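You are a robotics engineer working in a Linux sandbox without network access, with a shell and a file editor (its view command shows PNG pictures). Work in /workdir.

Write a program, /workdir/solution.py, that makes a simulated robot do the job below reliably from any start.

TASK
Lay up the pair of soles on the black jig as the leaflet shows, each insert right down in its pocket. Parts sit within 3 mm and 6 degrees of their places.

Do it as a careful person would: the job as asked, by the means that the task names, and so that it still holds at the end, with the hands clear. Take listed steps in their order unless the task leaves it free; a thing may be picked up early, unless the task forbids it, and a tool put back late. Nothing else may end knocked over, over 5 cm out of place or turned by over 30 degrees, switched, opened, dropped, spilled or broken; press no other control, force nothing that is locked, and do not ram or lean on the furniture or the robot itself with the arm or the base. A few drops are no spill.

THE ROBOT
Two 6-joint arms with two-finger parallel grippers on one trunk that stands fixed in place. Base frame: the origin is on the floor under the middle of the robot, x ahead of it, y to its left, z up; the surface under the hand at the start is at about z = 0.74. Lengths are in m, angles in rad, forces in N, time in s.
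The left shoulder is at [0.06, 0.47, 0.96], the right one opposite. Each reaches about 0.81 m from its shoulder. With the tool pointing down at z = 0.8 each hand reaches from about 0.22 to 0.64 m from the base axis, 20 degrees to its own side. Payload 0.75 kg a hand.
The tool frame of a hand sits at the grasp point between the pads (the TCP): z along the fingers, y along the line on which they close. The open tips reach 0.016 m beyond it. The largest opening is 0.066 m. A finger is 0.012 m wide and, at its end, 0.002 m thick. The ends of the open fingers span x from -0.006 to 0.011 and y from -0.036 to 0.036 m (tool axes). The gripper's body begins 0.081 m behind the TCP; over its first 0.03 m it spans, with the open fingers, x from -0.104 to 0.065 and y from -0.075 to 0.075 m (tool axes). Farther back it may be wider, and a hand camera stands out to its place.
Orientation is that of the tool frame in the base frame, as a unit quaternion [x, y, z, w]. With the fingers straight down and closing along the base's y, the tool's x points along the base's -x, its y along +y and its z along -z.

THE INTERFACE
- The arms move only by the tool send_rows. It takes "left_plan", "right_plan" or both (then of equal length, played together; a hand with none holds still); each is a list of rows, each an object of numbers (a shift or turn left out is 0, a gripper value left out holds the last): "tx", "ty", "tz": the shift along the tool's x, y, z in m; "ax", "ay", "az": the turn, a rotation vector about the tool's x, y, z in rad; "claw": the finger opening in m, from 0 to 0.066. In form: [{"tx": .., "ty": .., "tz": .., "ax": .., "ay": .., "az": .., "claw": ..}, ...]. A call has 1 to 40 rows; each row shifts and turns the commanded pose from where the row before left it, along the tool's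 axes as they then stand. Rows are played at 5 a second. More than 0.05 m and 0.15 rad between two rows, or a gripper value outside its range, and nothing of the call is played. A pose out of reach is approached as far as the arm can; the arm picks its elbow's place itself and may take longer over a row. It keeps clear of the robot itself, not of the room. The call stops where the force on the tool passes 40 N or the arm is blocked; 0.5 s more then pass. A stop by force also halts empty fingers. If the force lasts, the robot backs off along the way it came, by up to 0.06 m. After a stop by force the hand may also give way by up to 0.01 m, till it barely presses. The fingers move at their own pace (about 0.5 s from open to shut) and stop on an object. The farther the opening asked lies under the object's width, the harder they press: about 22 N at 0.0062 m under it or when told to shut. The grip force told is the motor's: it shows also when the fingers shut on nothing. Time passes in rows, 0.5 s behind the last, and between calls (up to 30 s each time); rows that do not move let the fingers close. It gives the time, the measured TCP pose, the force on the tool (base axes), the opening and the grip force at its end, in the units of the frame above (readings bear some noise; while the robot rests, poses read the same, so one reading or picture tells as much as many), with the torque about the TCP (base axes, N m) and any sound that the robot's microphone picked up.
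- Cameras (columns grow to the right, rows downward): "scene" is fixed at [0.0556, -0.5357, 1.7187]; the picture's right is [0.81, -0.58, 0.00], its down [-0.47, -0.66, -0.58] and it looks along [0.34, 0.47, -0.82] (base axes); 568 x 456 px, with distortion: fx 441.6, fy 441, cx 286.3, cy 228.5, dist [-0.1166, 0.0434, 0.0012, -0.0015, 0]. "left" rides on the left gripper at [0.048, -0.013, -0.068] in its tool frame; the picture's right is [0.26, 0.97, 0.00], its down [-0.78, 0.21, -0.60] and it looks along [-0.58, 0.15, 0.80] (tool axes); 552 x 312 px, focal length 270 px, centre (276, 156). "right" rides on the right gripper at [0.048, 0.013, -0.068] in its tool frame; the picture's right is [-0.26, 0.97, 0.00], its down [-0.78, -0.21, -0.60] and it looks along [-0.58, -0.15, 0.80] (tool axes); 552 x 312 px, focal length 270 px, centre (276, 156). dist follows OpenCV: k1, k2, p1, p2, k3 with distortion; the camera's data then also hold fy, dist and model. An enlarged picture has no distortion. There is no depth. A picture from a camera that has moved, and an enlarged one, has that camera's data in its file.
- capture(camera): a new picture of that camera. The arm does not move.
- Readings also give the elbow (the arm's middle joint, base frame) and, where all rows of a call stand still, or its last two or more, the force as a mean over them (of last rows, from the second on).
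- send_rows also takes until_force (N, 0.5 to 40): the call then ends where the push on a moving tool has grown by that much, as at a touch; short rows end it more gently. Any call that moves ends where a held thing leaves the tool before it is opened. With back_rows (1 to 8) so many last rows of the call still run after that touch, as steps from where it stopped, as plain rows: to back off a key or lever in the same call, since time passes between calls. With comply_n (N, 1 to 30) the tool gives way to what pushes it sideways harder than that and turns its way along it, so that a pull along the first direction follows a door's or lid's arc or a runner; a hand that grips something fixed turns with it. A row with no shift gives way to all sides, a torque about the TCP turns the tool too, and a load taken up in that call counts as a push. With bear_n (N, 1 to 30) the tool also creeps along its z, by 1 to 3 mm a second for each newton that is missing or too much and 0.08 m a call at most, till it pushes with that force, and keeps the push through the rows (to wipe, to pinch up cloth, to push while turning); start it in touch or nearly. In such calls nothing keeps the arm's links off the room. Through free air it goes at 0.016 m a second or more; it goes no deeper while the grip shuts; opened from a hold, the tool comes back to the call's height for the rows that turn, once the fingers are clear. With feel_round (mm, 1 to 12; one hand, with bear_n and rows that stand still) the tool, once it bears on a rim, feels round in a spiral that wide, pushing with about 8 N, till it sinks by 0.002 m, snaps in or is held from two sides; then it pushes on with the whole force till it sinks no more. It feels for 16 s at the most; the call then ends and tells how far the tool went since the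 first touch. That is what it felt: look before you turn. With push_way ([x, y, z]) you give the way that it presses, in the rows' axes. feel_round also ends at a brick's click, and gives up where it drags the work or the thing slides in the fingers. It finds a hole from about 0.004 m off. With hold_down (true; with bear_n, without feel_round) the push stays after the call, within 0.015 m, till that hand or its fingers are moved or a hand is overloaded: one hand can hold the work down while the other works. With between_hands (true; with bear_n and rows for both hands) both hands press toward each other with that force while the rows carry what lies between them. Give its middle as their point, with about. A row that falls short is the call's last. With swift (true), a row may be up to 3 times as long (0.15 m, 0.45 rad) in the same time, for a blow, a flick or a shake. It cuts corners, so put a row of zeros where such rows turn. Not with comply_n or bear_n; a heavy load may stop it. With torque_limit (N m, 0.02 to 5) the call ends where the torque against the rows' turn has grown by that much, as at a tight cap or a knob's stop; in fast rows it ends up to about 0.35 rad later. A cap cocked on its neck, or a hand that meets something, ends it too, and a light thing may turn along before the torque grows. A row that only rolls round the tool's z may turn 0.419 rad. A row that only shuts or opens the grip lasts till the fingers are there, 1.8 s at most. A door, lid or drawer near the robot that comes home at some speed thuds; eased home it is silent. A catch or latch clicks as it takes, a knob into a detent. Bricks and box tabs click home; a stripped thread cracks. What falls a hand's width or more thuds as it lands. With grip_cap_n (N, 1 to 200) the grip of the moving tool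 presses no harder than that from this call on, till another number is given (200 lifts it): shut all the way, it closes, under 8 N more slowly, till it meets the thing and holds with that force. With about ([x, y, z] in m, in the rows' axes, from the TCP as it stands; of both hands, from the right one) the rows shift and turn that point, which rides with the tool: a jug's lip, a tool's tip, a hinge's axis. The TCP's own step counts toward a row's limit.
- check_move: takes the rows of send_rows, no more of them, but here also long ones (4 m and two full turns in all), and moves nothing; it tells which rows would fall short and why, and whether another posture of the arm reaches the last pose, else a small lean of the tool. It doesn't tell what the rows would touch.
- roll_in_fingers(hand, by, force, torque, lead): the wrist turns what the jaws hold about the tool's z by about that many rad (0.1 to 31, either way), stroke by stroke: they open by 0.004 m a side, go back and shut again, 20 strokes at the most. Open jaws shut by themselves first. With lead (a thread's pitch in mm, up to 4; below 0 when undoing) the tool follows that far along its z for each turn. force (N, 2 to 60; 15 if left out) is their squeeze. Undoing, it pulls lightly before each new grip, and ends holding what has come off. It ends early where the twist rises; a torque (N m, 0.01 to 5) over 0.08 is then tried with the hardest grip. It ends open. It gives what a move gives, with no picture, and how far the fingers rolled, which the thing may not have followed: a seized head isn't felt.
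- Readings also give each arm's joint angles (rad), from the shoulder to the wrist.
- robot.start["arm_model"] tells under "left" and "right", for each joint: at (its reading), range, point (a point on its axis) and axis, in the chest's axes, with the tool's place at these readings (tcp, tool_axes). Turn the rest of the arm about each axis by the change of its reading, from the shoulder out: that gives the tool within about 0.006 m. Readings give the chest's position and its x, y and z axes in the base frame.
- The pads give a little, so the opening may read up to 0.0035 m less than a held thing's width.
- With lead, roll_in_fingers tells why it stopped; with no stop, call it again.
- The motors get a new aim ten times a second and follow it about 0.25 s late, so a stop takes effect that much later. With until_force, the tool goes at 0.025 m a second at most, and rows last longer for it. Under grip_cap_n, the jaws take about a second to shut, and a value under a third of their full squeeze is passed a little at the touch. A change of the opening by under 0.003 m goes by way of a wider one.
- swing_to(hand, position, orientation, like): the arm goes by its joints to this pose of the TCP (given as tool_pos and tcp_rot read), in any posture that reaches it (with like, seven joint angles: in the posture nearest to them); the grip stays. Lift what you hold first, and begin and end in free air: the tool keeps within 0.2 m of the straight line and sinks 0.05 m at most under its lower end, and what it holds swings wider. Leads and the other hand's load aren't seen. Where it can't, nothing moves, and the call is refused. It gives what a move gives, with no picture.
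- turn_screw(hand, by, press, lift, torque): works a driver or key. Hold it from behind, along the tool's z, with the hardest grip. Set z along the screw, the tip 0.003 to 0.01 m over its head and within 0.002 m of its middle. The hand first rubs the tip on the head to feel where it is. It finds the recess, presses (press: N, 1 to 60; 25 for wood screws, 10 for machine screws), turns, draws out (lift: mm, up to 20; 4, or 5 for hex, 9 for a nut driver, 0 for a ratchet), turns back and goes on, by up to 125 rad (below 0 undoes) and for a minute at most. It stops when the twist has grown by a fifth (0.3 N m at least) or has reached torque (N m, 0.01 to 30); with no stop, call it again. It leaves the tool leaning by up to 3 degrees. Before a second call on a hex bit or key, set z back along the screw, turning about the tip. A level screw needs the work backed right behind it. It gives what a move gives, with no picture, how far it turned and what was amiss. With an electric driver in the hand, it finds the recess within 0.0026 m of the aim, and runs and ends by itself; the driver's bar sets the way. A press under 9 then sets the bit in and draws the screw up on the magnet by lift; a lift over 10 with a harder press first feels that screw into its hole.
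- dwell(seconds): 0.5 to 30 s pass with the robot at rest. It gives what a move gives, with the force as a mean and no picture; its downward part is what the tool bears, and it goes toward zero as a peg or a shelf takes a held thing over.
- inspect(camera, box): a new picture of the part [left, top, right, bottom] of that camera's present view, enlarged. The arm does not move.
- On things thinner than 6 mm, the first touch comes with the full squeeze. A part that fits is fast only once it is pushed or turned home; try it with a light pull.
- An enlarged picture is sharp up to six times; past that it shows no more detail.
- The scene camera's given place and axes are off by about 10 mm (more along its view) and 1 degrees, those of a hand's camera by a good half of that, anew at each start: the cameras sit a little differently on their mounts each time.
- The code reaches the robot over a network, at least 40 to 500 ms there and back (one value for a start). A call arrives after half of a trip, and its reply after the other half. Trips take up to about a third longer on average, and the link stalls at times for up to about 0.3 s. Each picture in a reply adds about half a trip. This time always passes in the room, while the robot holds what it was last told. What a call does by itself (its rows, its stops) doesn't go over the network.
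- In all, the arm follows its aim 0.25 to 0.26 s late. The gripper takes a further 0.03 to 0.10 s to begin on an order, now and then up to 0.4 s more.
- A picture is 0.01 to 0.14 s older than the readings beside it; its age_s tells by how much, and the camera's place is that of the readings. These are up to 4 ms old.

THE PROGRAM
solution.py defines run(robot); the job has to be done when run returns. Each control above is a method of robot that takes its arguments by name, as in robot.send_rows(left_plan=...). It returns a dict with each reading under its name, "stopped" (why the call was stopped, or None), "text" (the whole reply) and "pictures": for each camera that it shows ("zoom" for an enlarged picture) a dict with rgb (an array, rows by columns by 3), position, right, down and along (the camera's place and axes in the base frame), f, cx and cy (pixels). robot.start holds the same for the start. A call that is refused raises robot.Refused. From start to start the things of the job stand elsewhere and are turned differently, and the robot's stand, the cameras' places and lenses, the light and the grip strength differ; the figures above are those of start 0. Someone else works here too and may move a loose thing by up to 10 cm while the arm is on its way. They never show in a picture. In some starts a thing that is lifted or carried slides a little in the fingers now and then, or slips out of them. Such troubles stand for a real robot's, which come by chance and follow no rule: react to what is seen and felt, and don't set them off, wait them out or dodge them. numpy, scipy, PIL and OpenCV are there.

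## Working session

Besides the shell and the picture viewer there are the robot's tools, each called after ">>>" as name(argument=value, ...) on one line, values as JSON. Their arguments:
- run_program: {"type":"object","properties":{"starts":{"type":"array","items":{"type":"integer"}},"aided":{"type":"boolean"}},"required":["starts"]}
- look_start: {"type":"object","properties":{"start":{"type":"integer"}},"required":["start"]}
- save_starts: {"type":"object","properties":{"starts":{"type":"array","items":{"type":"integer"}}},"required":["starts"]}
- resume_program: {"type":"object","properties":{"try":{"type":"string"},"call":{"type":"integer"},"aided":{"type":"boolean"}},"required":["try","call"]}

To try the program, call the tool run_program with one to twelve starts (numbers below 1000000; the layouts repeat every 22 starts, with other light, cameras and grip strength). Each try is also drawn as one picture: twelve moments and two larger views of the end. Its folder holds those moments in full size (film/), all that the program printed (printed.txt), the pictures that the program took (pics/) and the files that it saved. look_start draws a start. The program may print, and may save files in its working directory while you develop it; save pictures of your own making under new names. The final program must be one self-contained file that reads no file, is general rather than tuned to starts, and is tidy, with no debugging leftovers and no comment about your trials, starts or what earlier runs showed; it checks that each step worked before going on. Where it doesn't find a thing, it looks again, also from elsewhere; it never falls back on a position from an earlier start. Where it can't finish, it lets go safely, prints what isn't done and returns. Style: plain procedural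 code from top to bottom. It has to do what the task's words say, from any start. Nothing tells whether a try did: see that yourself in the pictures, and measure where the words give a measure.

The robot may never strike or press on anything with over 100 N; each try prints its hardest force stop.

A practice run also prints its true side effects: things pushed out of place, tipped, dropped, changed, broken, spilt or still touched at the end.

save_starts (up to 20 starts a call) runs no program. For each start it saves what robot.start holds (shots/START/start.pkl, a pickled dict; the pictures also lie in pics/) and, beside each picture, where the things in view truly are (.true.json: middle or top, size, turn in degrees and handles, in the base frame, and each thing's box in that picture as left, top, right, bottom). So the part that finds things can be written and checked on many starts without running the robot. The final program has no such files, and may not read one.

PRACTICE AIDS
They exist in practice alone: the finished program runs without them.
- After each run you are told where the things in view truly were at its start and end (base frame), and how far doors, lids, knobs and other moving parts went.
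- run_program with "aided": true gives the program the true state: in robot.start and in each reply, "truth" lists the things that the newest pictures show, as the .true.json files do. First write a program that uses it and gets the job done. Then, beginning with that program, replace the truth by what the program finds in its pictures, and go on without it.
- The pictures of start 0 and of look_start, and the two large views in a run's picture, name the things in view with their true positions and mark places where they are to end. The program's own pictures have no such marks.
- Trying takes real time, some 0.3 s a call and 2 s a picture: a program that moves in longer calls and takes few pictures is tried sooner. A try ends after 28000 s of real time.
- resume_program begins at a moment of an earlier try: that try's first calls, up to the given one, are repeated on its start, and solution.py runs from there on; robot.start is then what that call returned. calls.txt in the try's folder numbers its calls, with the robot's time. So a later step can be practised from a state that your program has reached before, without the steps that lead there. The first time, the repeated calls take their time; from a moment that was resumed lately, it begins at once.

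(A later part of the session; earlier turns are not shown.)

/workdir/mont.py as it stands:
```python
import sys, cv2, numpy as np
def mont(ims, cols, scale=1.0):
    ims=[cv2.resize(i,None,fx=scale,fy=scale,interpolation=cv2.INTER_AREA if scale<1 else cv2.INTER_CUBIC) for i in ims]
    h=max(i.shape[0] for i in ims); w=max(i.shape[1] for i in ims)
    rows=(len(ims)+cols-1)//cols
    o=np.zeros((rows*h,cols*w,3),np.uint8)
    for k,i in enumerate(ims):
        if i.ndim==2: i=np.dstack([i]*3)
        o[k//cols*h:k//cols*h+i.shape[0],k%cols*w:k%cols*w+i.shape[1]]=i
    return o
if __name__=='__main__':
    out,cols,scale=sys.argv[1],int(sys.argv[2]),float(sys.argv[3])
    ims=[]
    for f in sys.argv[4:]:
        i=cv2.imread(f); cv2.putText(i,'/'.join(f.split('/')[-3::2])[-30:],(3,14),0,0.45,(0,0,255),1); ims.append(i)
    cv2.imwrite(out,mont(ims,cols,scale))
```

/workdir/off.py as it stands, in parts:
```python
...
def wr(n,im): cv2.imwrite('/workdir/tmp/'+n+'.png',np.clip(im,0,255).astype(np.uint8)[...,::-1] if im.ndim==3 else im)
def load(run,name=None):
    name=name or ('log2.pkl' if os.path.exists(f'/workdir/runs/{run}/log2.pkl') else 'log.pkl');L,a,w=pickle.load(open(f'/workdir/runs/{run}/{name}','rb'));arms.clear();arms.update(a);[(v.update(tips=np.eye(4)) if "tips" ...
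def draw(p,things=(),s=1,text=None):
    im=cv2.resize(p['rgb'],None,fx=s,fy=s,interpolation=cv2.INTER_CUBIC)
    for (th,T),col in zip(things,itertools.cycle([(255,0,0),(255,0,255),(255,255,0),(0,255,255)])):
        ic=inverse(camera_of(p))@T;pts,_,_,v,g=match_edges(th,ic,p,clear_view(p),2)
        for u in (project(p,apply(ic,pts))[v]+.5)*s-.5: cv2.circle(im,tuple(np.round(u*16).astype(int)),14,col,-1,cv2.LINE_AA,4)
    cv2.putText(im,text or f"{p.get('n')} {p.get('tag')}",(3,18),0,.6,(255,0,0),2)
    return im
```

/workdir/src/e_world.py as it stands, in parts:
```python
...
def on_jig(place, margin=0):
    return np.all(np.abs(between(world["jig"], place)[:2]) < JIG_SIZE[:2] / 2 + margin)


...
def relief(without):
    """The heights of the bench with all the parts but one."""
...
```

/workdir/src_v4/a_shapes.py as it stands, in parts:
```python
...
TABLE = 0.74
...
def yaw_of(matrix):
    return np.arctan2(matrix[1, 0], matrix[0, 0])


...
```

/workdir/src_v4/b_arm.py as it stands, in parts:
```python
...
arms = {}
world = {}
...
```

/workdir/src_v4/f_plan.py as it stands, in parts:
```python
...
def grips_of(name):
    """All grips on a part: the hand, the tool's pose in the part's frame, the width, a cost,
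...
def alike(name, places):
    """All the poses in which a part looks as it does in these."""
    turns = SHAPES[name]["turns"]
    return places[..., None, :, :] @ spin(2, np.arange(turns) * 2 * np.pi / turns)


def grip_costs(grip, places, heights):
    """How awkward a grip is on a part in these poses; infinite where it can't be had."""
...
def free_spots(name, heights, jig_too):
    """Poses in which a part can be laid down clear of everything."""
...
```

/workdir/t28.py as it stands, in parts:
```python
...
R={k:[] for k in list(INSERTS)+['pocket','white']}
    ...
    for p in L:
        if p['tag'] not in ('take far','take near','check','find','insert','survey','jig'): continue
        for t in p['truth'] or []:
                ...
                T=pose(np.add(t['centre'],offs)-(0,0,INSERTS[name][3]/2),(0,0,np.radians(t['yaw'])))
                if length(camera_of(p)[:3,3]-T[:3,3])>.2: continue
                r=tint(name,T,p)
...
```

```bash
cd /workdir && ls runs/*/log.pkl | tr '\n' ' '; python t28.py 022_start{1,2,3,5} 017_start{0,1,3} 009_start{8,9,10}
```

```text
runs/004_start0/log.pkl runs/006_start0/log.pkl runs/006_start4/log.pkl runs/006_start6/log.pkl runs/006_start7/log.pkl runs/007_start10/log.pkl runs/008_start0/log.pkl runs/008_start10/log.pkl runs/008_start4/log.pkl runs/009_start0/log.pkl runs/009_start1/log.pkl runs/009_start10/log.pkl runs/009_start2/log.pkl runs/009_start3/log.pkl runs/009_start5/log.pkl runs/009_start8/log.pkl runs/009_start9/log.pkl runs/013_start0/log.pkl runs/017_start0/log.pkl runs/017_start1/log.pkl runs/017_start3/log.pkl runs/018_start1/log.pkl runs/019_start1/log.pkl runs/021_start0/log.pkl runs/022_start1/log.pkl runs/022_start2/log.pkl runs/022_start3/log.pkl runs/022_start5/log.pkl cushion 158
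[[ 0.0182 -1.1893  0.04   -0.0356]
 [ 0.0187 -1.1384  0.1221 -0.0148]
 [ 0.1584 -0.9165  0.274   0.1347]
 [ 0.9035 -0.6418  0.4886  0.5115]
 [ 0.9778 -0.2663  0.5725  0.5896]
 [ 0.9847  0.1968  0.5877  0.6122]
 [ 0.9937  0.3571  0.6024  0.6269]]
[[  0.0182  -0.5847   0.1258  -0.0149 908.       5.      22.    ]
 [  0.0182  -0.5742   0.1288  -0.0159 900.       5.      22.    ]
 [  0.0183  -0.5939   0.1207  -0.0125 932.       5.      22.    ]
 [  0.0187  -0.5905   0.1304  -0.0143 924.       5.      22.    ]
 [  0.0188  -0.5791   0.1268  -0.0129 916.       5.      22.    ]
 [  0.0191  -0.2949   0.1259  -0.0112 892.       5.      22.    ]]
shank 195
[[ 0.     -1.5513 -1.4078 -0.0425]
 [ 0.     -1.0202  0.1618 -0.0409]
 [ 0.0218 -0.9229  0.2374 -0.0386]
 [ 0.9306 -0.4557  0.2614 -0.0335]
 [ 0.9907 -0.1737  0.3279 -0.0214]
 [ 0.9988  0.1783  0.4804  0.0287]
 [ 0.9999  0.3497  0.8672  0.0839]]
[[  0.      -0.4485  -1.4078   0.0839 530.       1.      22.    ]
 [  0.      -1.5513   0.8672  -0.0396 140.       1.      17.    ]
 [  0.      -0.3864   0.6013   0.057  288.       3.      17.    ]
 [  0.      -0.3906   0.5817   0.0268 378.       3.      17.    ]
 [  0.      -0.4361   0.4886   0.0235 237.       3.      17.    ]
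 [  0.      -0.3531   0.4793   0.0431 556.       3.      17.    ]]
pad 40
[[ 0.0012 -0.8632 -1.6783 -0.2432]
 [ 0.3569 -0.8353 -1.6174 -0.0252]
 [ 0.6036 -0.7594 -1.5715  0.07  ]
 [ 0.7822 -0.462  -1.4206  0.1049]
 [ 0.9877 -0.3496 -1.1611  0.1204]
 [ 0.9958 -0.2987 -0.6828  0.1355]
 [ 0.9992 -0.2876 -0.0154  0.1366]]
[[  0.0012  -0.3605  -0.0154  -0.2432 160.       0.      17.    ]
 [  0.4572  -0.8102  -1.6783   0.1352 548.       1.      22.    ]
 [  0.5819  -0.8632  -1.6002   0.123  437.       0.      17.    ]
 [  0.6015  -0.8275  -1.5905   0.1179 671.       3.      22.    ]
 [  0.6038  -0.5838  -1.5724   0.1366 450.       1.      22.    ]
 [  0.6207  -0.628   -1.5714   0.1255 448.       1.      22.    ]]
pocket 203
[[ 0.0001 -0.7417  0.1107 -0.027 ]
 [ 0.0003 -0.5054  0.1204 -0.0264]
 [ 0.0017 -0.3102  0.1363 -0.0247]
 [ 0.0092 -0.0252  0.1543 -0.0215]
 [ 0.0344  0.1544  0.1702 -0.014 ]
 [ 0.0843  0.2473  0.183  -0.0104]
 [ 0.1808  0.3207  0.1991 -0.0074]]
[[  0.1808   0.1141   0.1965  -0.0244 650.       5.      22.    ]
 [  0.1727   0.1552   0.1991  -0.014  729.       5.      22.    ]
 [  0.1335   0.1535   0.1962  -0.0097 449.       5.      22.    ]
 [  0.0933   0.2715   0.1849  -0.024  288.       0.      17.    ]
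 [  0.0847   0.1104   0.1831  -0.0252 489.       5.      22.    ]
 [  0.0747   0.1428   0.1809  -0.0264 864.       5.      22.    ]]
white 190
[[ 0.0016 -0.1925  0.1361 -0.0349]
 [ 0.0021 -0.1556  0.1392 -0.0317]
 [ 0.0056 -0.0129  0.1503 -0.0267]
 [ 0.0502  0.1791  0.1762 -0.0198]
 [ 0.6547  0.3086  0.231  -0.0137]
 [ 0.8791  0.3758  0.2514 -0.0104]
 [ 0.9751  0.4423  0.3099 -0.0037]]
[[  0.9751   0.2264   0.2521  -0.0349 347.       5.      22.    ]
 [  0.9687   0.2258   0.2512  -0.0344 864.       5.      22.    ]
 [  0.9449   0.3215   0.2489  -0.0316 410.       3.      22.    ]
 [  0.8836   0.2634   0.2495  -0.0231  56.       8.       9.    ]
 [  0.8778   0.1997   0.2456  -0.0259  76.       5.      22.    ]
 [  0.871    0.2227   0.2421  -0.0314 345.       5.      22.    ]]
```

```bash
cd /workdir && cat >> t28.py <<'EOF'
A=np.array(R['shank']);B=A[A[:,0]<.4];print(B[np.lexsort((B[:,4],B[:,5],B[:,6]))])
EOF
python t28.py 022_start{1,2,3,5} 017_start{0,1,3} 009_start{8,9,10} | tail -32; cat > t29.py <<'EOF'
from off import *
ims=[]
for run,ns in (('017_start3',(237,288,378,556)),('017_start1',(140,)),('022_start1',(530,))):
    L=load(run)
    for p in L:
        if p['n'] in ns: ims.append(draw(p)); print(p['n'],[(t['centre'],t['tilt']) for t in p['truth'] if t['name']=='arch shank'])
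wr('m',np.vstack([np.hstack(ims[i:i+2]) for i in range(0,6,2)]))
EOF
python t29.py
```

```text
 [  0.2515  -0.2699   0.3168  -0.0244 344.       3.      17.    ]
 [  0.1626  -0.3723   0.3256  -0.0247 353.       3.      17.    ]
 [  0.0048  -0.4082   0.3733  -0.022  367.       3.      17.    ]
 [  0.      -0.3906   0.5817   0.0268 378.       3.      17.    ]
 [  0.0901  -0.268    0.3351  -0.0213 383.       3.      17.    ]
 [  0.1135  -0.2988   0.3318  -0.0235 388.       3.      17.    ]
 [  0.1721  -0.3601   0.3244  -0.0239 393.       3.      17.    ]
 [  0.1345  -0.2768   0.3283  -0.0214 409.       3.      17.    ]
 [  0.2086  -0.3343   0.3187  -0.0181 429.       3.      17.    ]
 [  0.0669  -0.4567   0.3374  -0.0133 491.       3.      17.    ]
 [  0.      -0.3348   0.4197   0.0542 502.       3.      17.    ]
 [  0.0496  -0.273    0.345   -0.0247 511.       3.      17.    ]
 [  0.0002  -0.2776   0.3997  -0.0044 520.       3.      17.    ]
 [  0.      -0.3251   0.4472   0.0149 529.       3.      17.    ]
 [  0.2414  -0.425    0.3183  -0.0273 545.       3.      17.    ]
 [  0.      -0.3531   0.4793   0.0431 556.       3.      17.    ]
 [  0.      -0.3657   0.4655   0.0246 565.       3.      17.    ]
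 [  0.0006  -0.2742   0.3899  -0.0029 570.       3.      17.    ]
 [  0.      -0.3907   0.4343   0.0058 579.       3.      17.    ]
 [  0.0821   0.3497   0.1835  -0.0209 203.       1.      22.    ]
 [  0.3415  -0.2043   0.2095  -0.0273 346.       1.      22.    ]
 [  0.0225  -0.4493   0.164   -0.0276 348.       1.      22.    ]
 [  0.      -0.4485  -1.4078   0.0839 530.       1.      22.    ]
 [  0.0051  -0.5485   0.1495  -0.0123 215.       2.      22.    ]
 [  0.1575   0.1994   0.1932  -0.0282 300.       2.      22.    ]
 [  0.1741   0.2356   0.195   -0.0289 306.       2.      22.    ]
 [  0.0044  -0.0514   0.1454  -0.0241 829.       5.      22.    ]
 [  0.0141   0.0336   0.1588  -0.0227 837.       5.      22.    ]
 [  0.0199  -0.0447   0.1622  -0.0294 845.       5.      22.    ]
 [  0.0203   0.1283   0.1629  -0.0256 892.       5.      22.    ]
 [  0.0297   0.1755   0.1679  -0.025  900.       5.      22.    ]
 [  0.0375   0.117    0.1711  -0.0252 908.       5.      22.    ]]
237 [([0.546, -0.061, 0.755], 0)]
288 [([0.545, -0.065, 0.755], 0)]
378 [([0.545, -0.066, 0.755], 0)]
556 [([0.553, -0.07, 0.755], 0)]
140 [([0.405, -0.236, 0.743], 0), ([0.312, -0.195, 0.743], 0)]
530 [([0.463, -0.117, 0.773], 0), ([0.464, 0.018, 0.773], 0)]
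```

View /workdir/tmp/m.png

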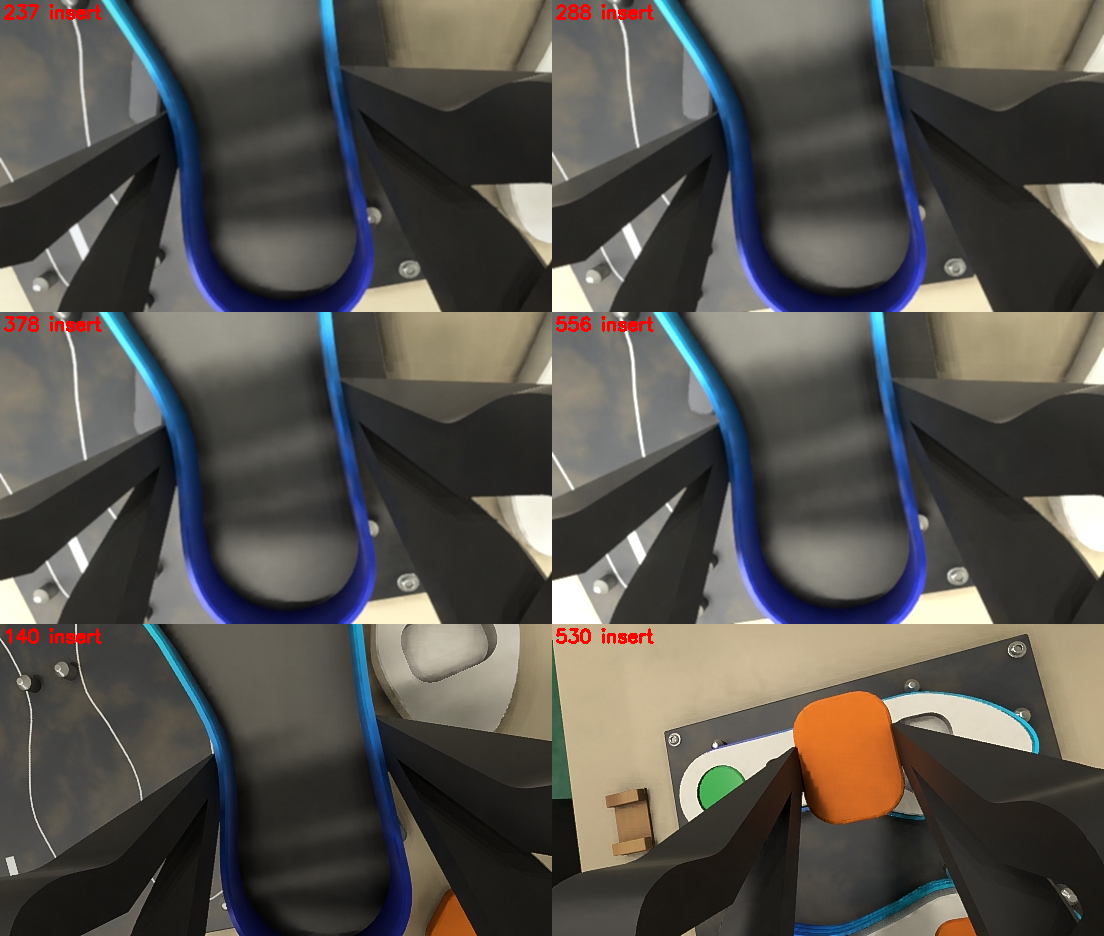

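```bash
cd /workdir && sed -i "s/'check','find','insert','survey'/'check','find','survey'/; s/>.2: continue/>.26: continue/" t28.py && python t28.py 022_start{1,2,3,5} 017_start{0,1,3} 009_start{8,9,10} | head -70
```

```text
cushion 164
[[ 0.0229 -1.1893  0.04   -0.0338]
 [ 0.0313 -1.1342  0.257  -0.012 ]
 [ 0.4547 -0.9035  0.312   0.2652]
 [ 0.9224 -0.6256  0.4858  0.505 ]
 [ 0.9816 -0.1802  0.5683  0.5835]
 [ 0.9898  0.2232  0.5862  0.612 ]
 [ 0.9937  0.4954  0.6024  0.6269]]
[[  0.0229   0.2252   0.2566  -0.0338 864.       5.      22.    ]
 [  0.0266   0.3495   0.2753  -0.026  288.       0.      17.    ]
 [  0.028    0.4954   0.295   -0.0253 601.       1.      17.    ]
 [  0.0306   0.3571   0.2702  -0.0145 550.       3.      22.    ]
 [  0.0335   0.1692   0.258   -0.005  862.       5.      22.    ]
 [  0.0388   0.0529   0.04     0.0907 157.       3.      22.    ]]
shank 273
[[ 0.     -1.3077  0.164  -0.0431]
 [ 0.0218 -1.0118  0.2283 -0.0408]
 [ 0.409  -0.8705  0.2444 -0.0391]
 [ 0.9438 -0.5566  0.2628 -0.035 ]
 [ 0.9937 -0.2503  0.2892 -0.0256]
 [ 0.9989 -0.1212  0.3517 -0.0161]
 [ 0.9999  0.1658  0.4193  0.0015]]
[[  0.      -0.7795   0.4193   0.0015 487.       3.      17.    ]
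 [  0.0048  -0.4082   0.3733  -0.022  367.       3.      17.    ]
 [  0.0069  -0.5379   0.3689  -0.0196 365.       3.      17.    ]
 [  0.0154  -0.5489   0.3583  -0.0148 317.       3.      17.    ]
 [  0.0179  -0.6151   0.357   -0.0169 541.       3.      17.    ]
 [  0.0212   0.1658   0.1646  -0.0193 641.       1.      17.    ]]
pad 53
[[ 0.4069 -0.9733 -1.7122  0.0364]
 [ 0.4587 -0.8617 -1.6773  0.0611]
 [ 0.6072 -0.7903 -1.5722  0.0779]
 [ 0.8481 -0.4383 -1.4066  0.1046]
 [ 0.9898 -0.3385 -1.1101  0.1227]
 [ 0.9979 -0.2879 -0.9448  0.1365]
 [ 0.9992 -0.2652 -0.871   0.1397]]
[[  0.4069  -0.9733  -1.7122   0.1397 531.       1.      17.    ]
 [  0.4572  -0.8102  -1.6783   0.1352 548.       1.      22.    ]
 [  0.4948  -0.8202  -1.654    0.1318 397.       1.      22.    ]
 [  0.5819  -0.8632  -1.6002   0.123  437.       0.      17.    ]
 [  0.6015  -0.8275  -1.5905   0.1179 671.       3.      22.    ]
 [  0.6038  -0.5838  -1.5724   0.1366 450.       1.      22.    ]]
pocket 203
[[ 0.0001 -0.7417  0.1107 -0.027 ]
 [ 0.0003 -0.5054  0.1204 -0.0264]
 [ 0.0017 -0.3102  0.1363 -0.0247]
 [ 0.0092 -0.0252  0.1543 -0.0215]
 [ 0.0344  0.1544  0.1702 -0.014 ]
 [ 0.0843  0.2473  0.183  -0.0104]
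 [ 0.1808  0.3207  0.1991 -0.0074]]
[[  0.1808   0.1141   0.1965  -0.0244 650.       5.      22.    ]
 [  0.1727   0.1552   0.1991  -0.014  729.       5.      22.    ]
 [  0.1335   0.1535   0.1962  -0.0097 449.       5.      22.    ]
 [  0.0933   0.2715   0.1849  -0.024  288.       0.      17.    ]
 [  0.0847   0.1104   0.1831  -0.0252 489.       5.      22.    ]
 [  0.0747   0.1428   0.1809  -0.0264 864.       5.      22.    ]]
white 190
[[ 0.0016 -0.1925  0.1361 -0.0349]
 [ 0.0021 -0.1556  0.1392 -0.0317]
 [ 0.0056 -0.0129  0.1503 -0.0267]
 [ 0.0502  0.1791  0.1762 -0.0198]
 [ 0.6547  0.3086  0.231  -0.0137]
 [ 0.8791  0.3758  0.2514 -0.0104]
 [ 0.9751  0.4423  0.3099 -0.0037]]
[[  0.9751   0.2264   0.2521  -0.0349 347.       5.      22.    ]
 [  0.9687   0.2258   0.2512  -0.0344 864.       5.      22.    ]
 [  0.9449   0.3215   0.2489  -0.0316 410.       3.      22.    ]
 [  0.8836   0.2634   0.2495  -0.0231  56.       8.       9.    ]
 [  0.8778   0.1997   0.2456  -0.0259  76.       5.      22.    ]
 [  0.871    0.2227   0.2421  -0.0314 345.       5.      22.    ]]
```

```bash
cd /workdir && grep -h "plan " runs/022_start{1,2,3}/notes.txt runs/021*/notes.txt runs/019*/notes.txt | awk '{for(i=1;i<=NF;i++) if($i=="take" && $(i+1)>2) print}' | cut -c1-120; head -60 runs/022_start2/notes.txt | cut -c1-170
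```

```text
156.6 plan shank left cost inf take inf lean 0.15 True [ 0.5339 -0.0479  0.77  ] 0.01
212.1 plan shank left cost inf take inf lean 0.15 True [ 0.5339 -0.0479  0.77  ] 0.01
318.2 plan right outsole left cost 9.9 take 2.2 lean 0.70 False [0.5039 0.0021 0.752 ] 1.57
332.8 plan right outsole left cost 11.9 take 4.2 lean 0.70 False [0.5039 0.0021 0.752 ] 1.57
348.2 plan right outsole left cost 13.9 take 6.2 lean 0.70 False [0.5039 0.0021 0.752 ] 1.57
925.4 plan shank left cost inf take inf lean 0.15 True [0.5147 0.0196 0.7694] 0.01
952.7 plan shank right cost 20.0 take 18.0 lean 0.70 True [0.5147 0.0196 0.7694] 0.01
1059.2 plan shank left cost inf take inf lean 0.15 True [0.5147 0.0196 0.7694] 0.01
1091.6 plan shank left cost inf take inf lean 0.15 True [0.5147 0.0196 0.7694] 0.01
235.2 plan shank right cost 9.7 take 2.1 lean 0.70 False [ 0.47 -0.35  0.74] 2.88
625.3 plan left outsole left cost 12.5 take 12.2 lean 0.61 True [ 0.5385 -0.002   0.752 ] -0.02
1113.4 plan shank right cost 5.9 take 2.6 lean 0.70 True [0.5206 0.0062 0.7694] -0.02
1163.2 plan pad left cost 6.4 take 5.5 lean 0.61 True [0.5332 0.0098 0.7634] 3.14
1198.5 plan pad left cost 5.0 take 4.4 lean 0.52 True [0.5332 0.0098 0.7634] 3.14
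1229.3 plan pad right cost 5.2 take 4.3 lean 0.61 True [0.5332 0.0098 0.7634] -0.0
1246.0 plan pad left cost 3.2 take 2.5 lean 0.70 True [0.5332 0.0098 0.7634] -0.0
76.5 calibrated left 9 0.1597711499312343
76.5 fingertips left 1.0 [-0.9933 -0.7093  1.8669 -1.7742  0.0475  2.8972]
156.6 calibrated right 9 0.19294050180736372
156.6 fingertips right 1.0 [ 0.2751  0.6077  0.6298  0.8374  0.0536 -1.6365]
156.6 likeliest left outsole [0.69, 0.3, 0.28, 0.11] [0.5292 0.1485 0.7396]
156.6 likeliest right outsole [0.66, 0.3, 0.22, 0.16] [0.4942 0.3383 0.7395]
156.6 likeliest left midsole [0.83, 0.36, 0.3, 0.24] [ 0.5159 -0.2306  0.74  ]
156.6 likeliest right midsole [0.81, 0.3, 0.27, 0.22] [ 0.6228 -0.4321  0.74  ]
156.6 likeliest cushion [0.88, 0.86, 0.3, 0.03] [0.34  0.206 0.74 ]
156.6 likeliest shank [0.86, 0.67, 0.52, 0.3] [ 0.35  -0.242  0.74 ]
156.6 likeliest pad [0.97, 0.93, 0.3] [ 0.394 -0.436  0.74 ]
156.6 likeliest cushion [0.86, 0.3, 0.03] [0.33 0.11 0.74]
156.6 likeliest shank [0.67, 0.52, 0.3, 0.15] [0.5719 0.0741 0.752 ]
156.6 likeliest pad [0.93, 0.3] [ 0.698 -0.316  0.74 ]
156.6 CHECKPOINT 68 ready
156.6 plan shank left cost inf take inf lean 0.15 True [ 0.5339 -0.0479  0.77  ] 0.01
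212.1 likeliest shank [0.39, 0.31, 0.3, 0.26] [0.5699 0.0741 0.752 ]
212.1 plan shank left cost inf take inf lean 0.15 True [ 0.5339 -0.0479  0.77  ] 0.01
237.7 likeliest shank [0.3, 0.28, 0.25, 0.2] False
290.8 likeliest shank [0.28, 0.26, 0.25, 0.24] [0.724 0.134 0.74 ]
290.8 CHECKPOINT 110 right outsole
290.8 plan right outsole left cost 8.0 take 0.3 lean 0.70 False [0.5039 0.0021 0.752 ] 1.57
306.0   look right outsole 1 fit 0.97 seen 0.59 wider -0.00 [-1.4893  0.5464 -2.4458 54.3915 43.3904  0.0689] z 0.7371
308.9   look right outsole 2 fit 0.99 seen 1.21 wider -0.00 [ -0.2487  -0.5484   1.981  -52.9006 -32.7731  -2.1741] z 0.7390
316.1   blocked [ 3.7317 -1.3609  0.2856]
318.2 plan right outsole left cost 9.9 take 2.2 lean 0.70 False [0.5039 0.0021 0.752 ] 1.57
320.9   look right outsole 1 fit 0.99 seen 0.53 wider -0.00 [ 0.1237  0.4272 -1.6692 49.4105 44.0471  2.014 ] z 0.7374
323.8   look right outsole 2 fit 0.98 seen 1.17 wider -0.00 [ -0.1374  -0.46     2.0908 -58.9528 -32.7439  -1.1427] z 0.7394
330.7   blocked [ 3.4846 -0.7367  1.0905]
332.8 plan right outsole left cost 11.9 take 4.2 lean 0.70 False [0.5039 0.0021 0.752 ] 1.57
335.9   look right outsole 1 fit 0.99 seen 0.54 wider -0.00 [-0.1707  0.6109 -2.4599 46.5921 43.7631  0.7519] z 0.7370
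338.8   look right outsole 2 fit 1.00 seen 1.16 wider -0.00 [ -0.2117  -0.4955   1.8836 -50.7185 -31.336   -1.7472] z 0.7388
346.1   blocked [ 3.7085 -1.0541  1.9964]
348.2 plan right outsole left cost 13.9 take 6.2 lean 0.70 False [0.5039 0.0021 0.752 ] 1.57
351.2   look right outsole 1 fit 1.00 seen 0.54 wider -0.00 [ 0.0291  0.0104  0.3657 10.7002  7.6594 -1.9933] z 0.7392
354.1   look right outsole 2 fit 0.99 seen 1.17 wider -0.00 [  0.1537   0.0359  -0.1517 -14.9184   3.3771   1.8478] z 0.7391
362.5   gripped [-3.3752  0.7207 -0.6146] [-2.9765  1.1295 -0.9254] width 56.9 of 56.4
369.6   held fit 1.00 seen 0.36 wider -0.00 [-0.4111  0.1015 -0.6419 -8.7649 13.755   0.7256]
379.3   laid [-0.9197  0.2497  0.9361 -2.0717  9.8376 -5.0996]
384.1 plan right outsole right cost 0.0 take 0.0 lean 0.52 True [ 0.5343 -0.1079  0.752 ] 0.01
401.8   look right outsole 1 fit 0.99 seen 0.46 wider -0.00 [-1.1    -0.6352  0.3361  2.7611 18.8973 -0.8886] z 0.7523
404.7   look right outsole 2 fit 0.86 seen 1.05 wider 0.00 [ -0.3489  -0.198   -0.6859 -15.0437  -5.2137  -0.4374] z 0.7517
413.1   gripped [-1.6768 -1.5988 -2.5445] [-1.1727 -1.7224 -2.4297] width 57.0 of 56.4
426.4   held fit 0.73 seen 0.28 wider -0.00 [ 0.4317  1.2093 -0.1764 -0.0816 20.7029  8.9781]
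429.5   held fit 0.75 seen 0.27 wider -0.00 [ 0.2734  0.1262 -0.1043  0.4773  1.9934  2.5835]
429.5   seat fit 0.96 seen 0.15 [0.3228 0.508  0.0001 0.     0.     0.1593]
434.1   over [-0.8705 -0.5372 11.0465 -4.5149  2.8029 -0.7885]
438.2   held fit 0.73 seen 0.28 wider -0.00 [ 0.1339  0.0662 -0.0243  1.8007 -0.2837  1.1215]
438.2   seat fit 0.96 seen 0.15 [ 0.084   0.0009  0.      0.      0.     -0.4058]
442.8   over [ 0.0071  0.1584 11.0864 -0.8172  4.1845  1.198 ]
444.5   in [ 1.008   0.2856  5.7334  7.2063 -3.3195 -4.6309] depth 0.0
457.9   pressed [0.5389 0.6058 0.7586] [-0.8, 0.9, 12.8]
464.2   look right outsole 2 fit 0.96 seen 1.25 wider -0.00 [-0.0983  0.1111  1.0399  0.7005  8.5238  2.6228] z 0.7530
464.2   CHECK right outsole side 0.4 up 2.0 mean 1.0 proud 0.8 {'centre': [0.531, -0.11, 0.761], 'yaw': 0.0, 'tilt': 0, 'foot_top_z': [0.752, 0.771]}
464.2 CHECKPOINT 201 left outsole
464.2 plan left outsole left cost 0.0 take 0.0 lean 0.52 True [0.5339 0.0126 0.752 ] 0.01
470.8   look left outsole 1 fit 0.91 seen 0.73 wider -0.00 [-1.4289  0.6057  0.5745 11.3623  7.1978  1.8661] z 0.7402
473.6   look left outsole 2 fit 0.94 seen 1.40 wider -0.00 [ 0.0043 -0.0241 -0.3523  3.3165  4.2282 -2.3466] z 0.7398
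482.4   gripped [-0.6741  1.5255 -1.7629] [-0.5834  1.0193 -1.6689] width 56.6 of 56.4
486.5   held fit 0.90 seen 0.37 wider -0.00 [-1.2777  1.2457 -0.6757 10.535   6.8301 -6.1868]
```

```bash
cd /workdir && cat > t30.py <<'EOF'
from off import *
a,w=pickle.load(open('runs/022_start2/state68.pkl','rb'));arms.update(a);world.update(w)
part=[p for p in world['parts'] if p['name']=='shank' and on_jig(p['pose'],.01)][0]
print(part['pose'][:3,3],yaw_of(part['pose']))
heights=relief(part);wider=ndimage.maximum_filter(heights,3)
grips=grips_of('shank');starts=alike('shank',part['pose'])
T=np.array([grip_costs(g,starts,wider) for g in grips])
for g,t in zip(grips,T):
    if np.isfinite(t).any(): print(g['hold'],round(np.arccos(-g['tool'][2,2]),2),t)
S=free_spots('shank',heights,False);print(len(S),np.unique(S[:,:2,3].round(3),axis=0))
h=np.clip((heights-TABLE)*8000,0,255)[::-1,::-1];wr('m',cv2.resize(h,None,fx=1.5,fy=1.5))
EOF
python t30.py
```

```text
[0.5719 0.0741 0.752 ] 0.15707963267948966
('left', (0.0, 0), 0) 0.52 [5.1941    inf]
('left', (0.0, 0), 0) 0.61 [3.1427    inf]
('left', (0.0, 0), 0) 0.7 [1.8607    inf]
('left', (-0.007, 0), 0) 0.42 [2.692   inf]
('left', (-0.007, 0), 0) 0.52 [0.3761    inf]
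('left', (-0.007, 0), 0) 0.61 [0.0009    inf]
('left', (-0.007, 0), 0) 0.7 [ 0. inf]
('left', (0.007, 0), 0) 0.52 [13.9988     inf]
('left', (0.007, 0), 0) 0.61 [12.3489     inf]
('left', (0.007, 0), 0) 0.7 [12.0071     inf]
('left', (-0.015, 0), 0) 0.42 [1.2864    inf]
('left', (-0.015, 0), 0) 0.52 [0.1152    inf]
('left', (-0.015, 0), 0) 0.61 [ 0. inf]
('left', (-0.015, 0), 0) 0.7 [ 0. inf]
('left', (0.015, 0), 0) 0.52 [15.9963     inf]
('left', (0.015, 0), 0) 0.61 [12.9858     inf]
('left', (0.015, 0), 0) 0.7 [12.0976     inf]
('left', (0, 0), 1.5707963267948966) 0.42 [   inf 1.9273]
('left', (0, 0), 1.5707963267948966) 0.52 [  inf 0.162]
('left', (0, 0), 1.5707963267948966) 0.61 [inf  0.]
('left', (0, 0), 1.5707963267948966) 0.7 [inf  0.]
440 [[ 0.35 -0.38]
 [ 0.35 -0.35]
 [ 0.35 -0.32]
 [ 0.35  0.28]
 [ 0.35  0.31]
 [ 0.35  0.4 ]
 [ 0.35  0.43]
 [ 0.38 -0.35]
 [ 0.38 -0.32]
 [ 0.38 -0.29]
 [ 0.38  0.25]
 [ 0.38  0.28]
 [ 0.38  0.43]
 [ 0.41 -0.35]
 [ 0.41 -0.32]
 [ 0.41 -0.29]
 [ 0.41  0.22]
 [ 0.41  0.25]
 [ 0.41  0.43]
 [ 0.44 -0.5 ]
 [ 0.44 -0.38]
 [ 0.44 -0.35]
 [ 0.44 -0.32]
 [ 0.44 -0.29]
 [ 0.44  0.25]
 [ 0.44  0.43]
 [ 0.47 -0.5 ]
 [ 0.47 -0.47]
 [ 0.47 -0.44]
 [ 0.47 -0.41]
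 [ 0.47 -0.38]
 [ 0.47 -0.35]
 [ 0.47 -0.32]
 [ 0.47 -0.29]
 [ 0.47  0.25]
 [ 0.47  0.43]
 [ 0.5  -0.38]
 [ 0.5  -0.35]
 [ 0.5  -0.32]
 [ 0.5   0.25]
 [ 0.5   0.43]
 [ 0.53 -0.35]
 [ 0.53 -0.32]
 [ 0.53  0.25]
 [ 0.53  0.43]
 [ 0.56 -0.35]
 [ 0.56 -0.32]
 [ 0.56  0.25]
 [ 0.56  0.43]
 [ 0.59 -0.35]
 [ 0.59 -0.32]
 [ 0.59  0.25]
 [ 0.59  0.4 ]
 [ 0.59  0.43]
 [ 0.62 -0.35]
 [ 0.62 -0.32]
 [ 0.62  0.22]
 [ 0.62  0.25]
 [ 0.62  0.4 ]
 [ 0.62  0.43]][ WARN:0@1.405] global loadsave.cpp:1063 imwrite_ Unsupported depth image for selected encoder is fallbacked to CV_8U.
```

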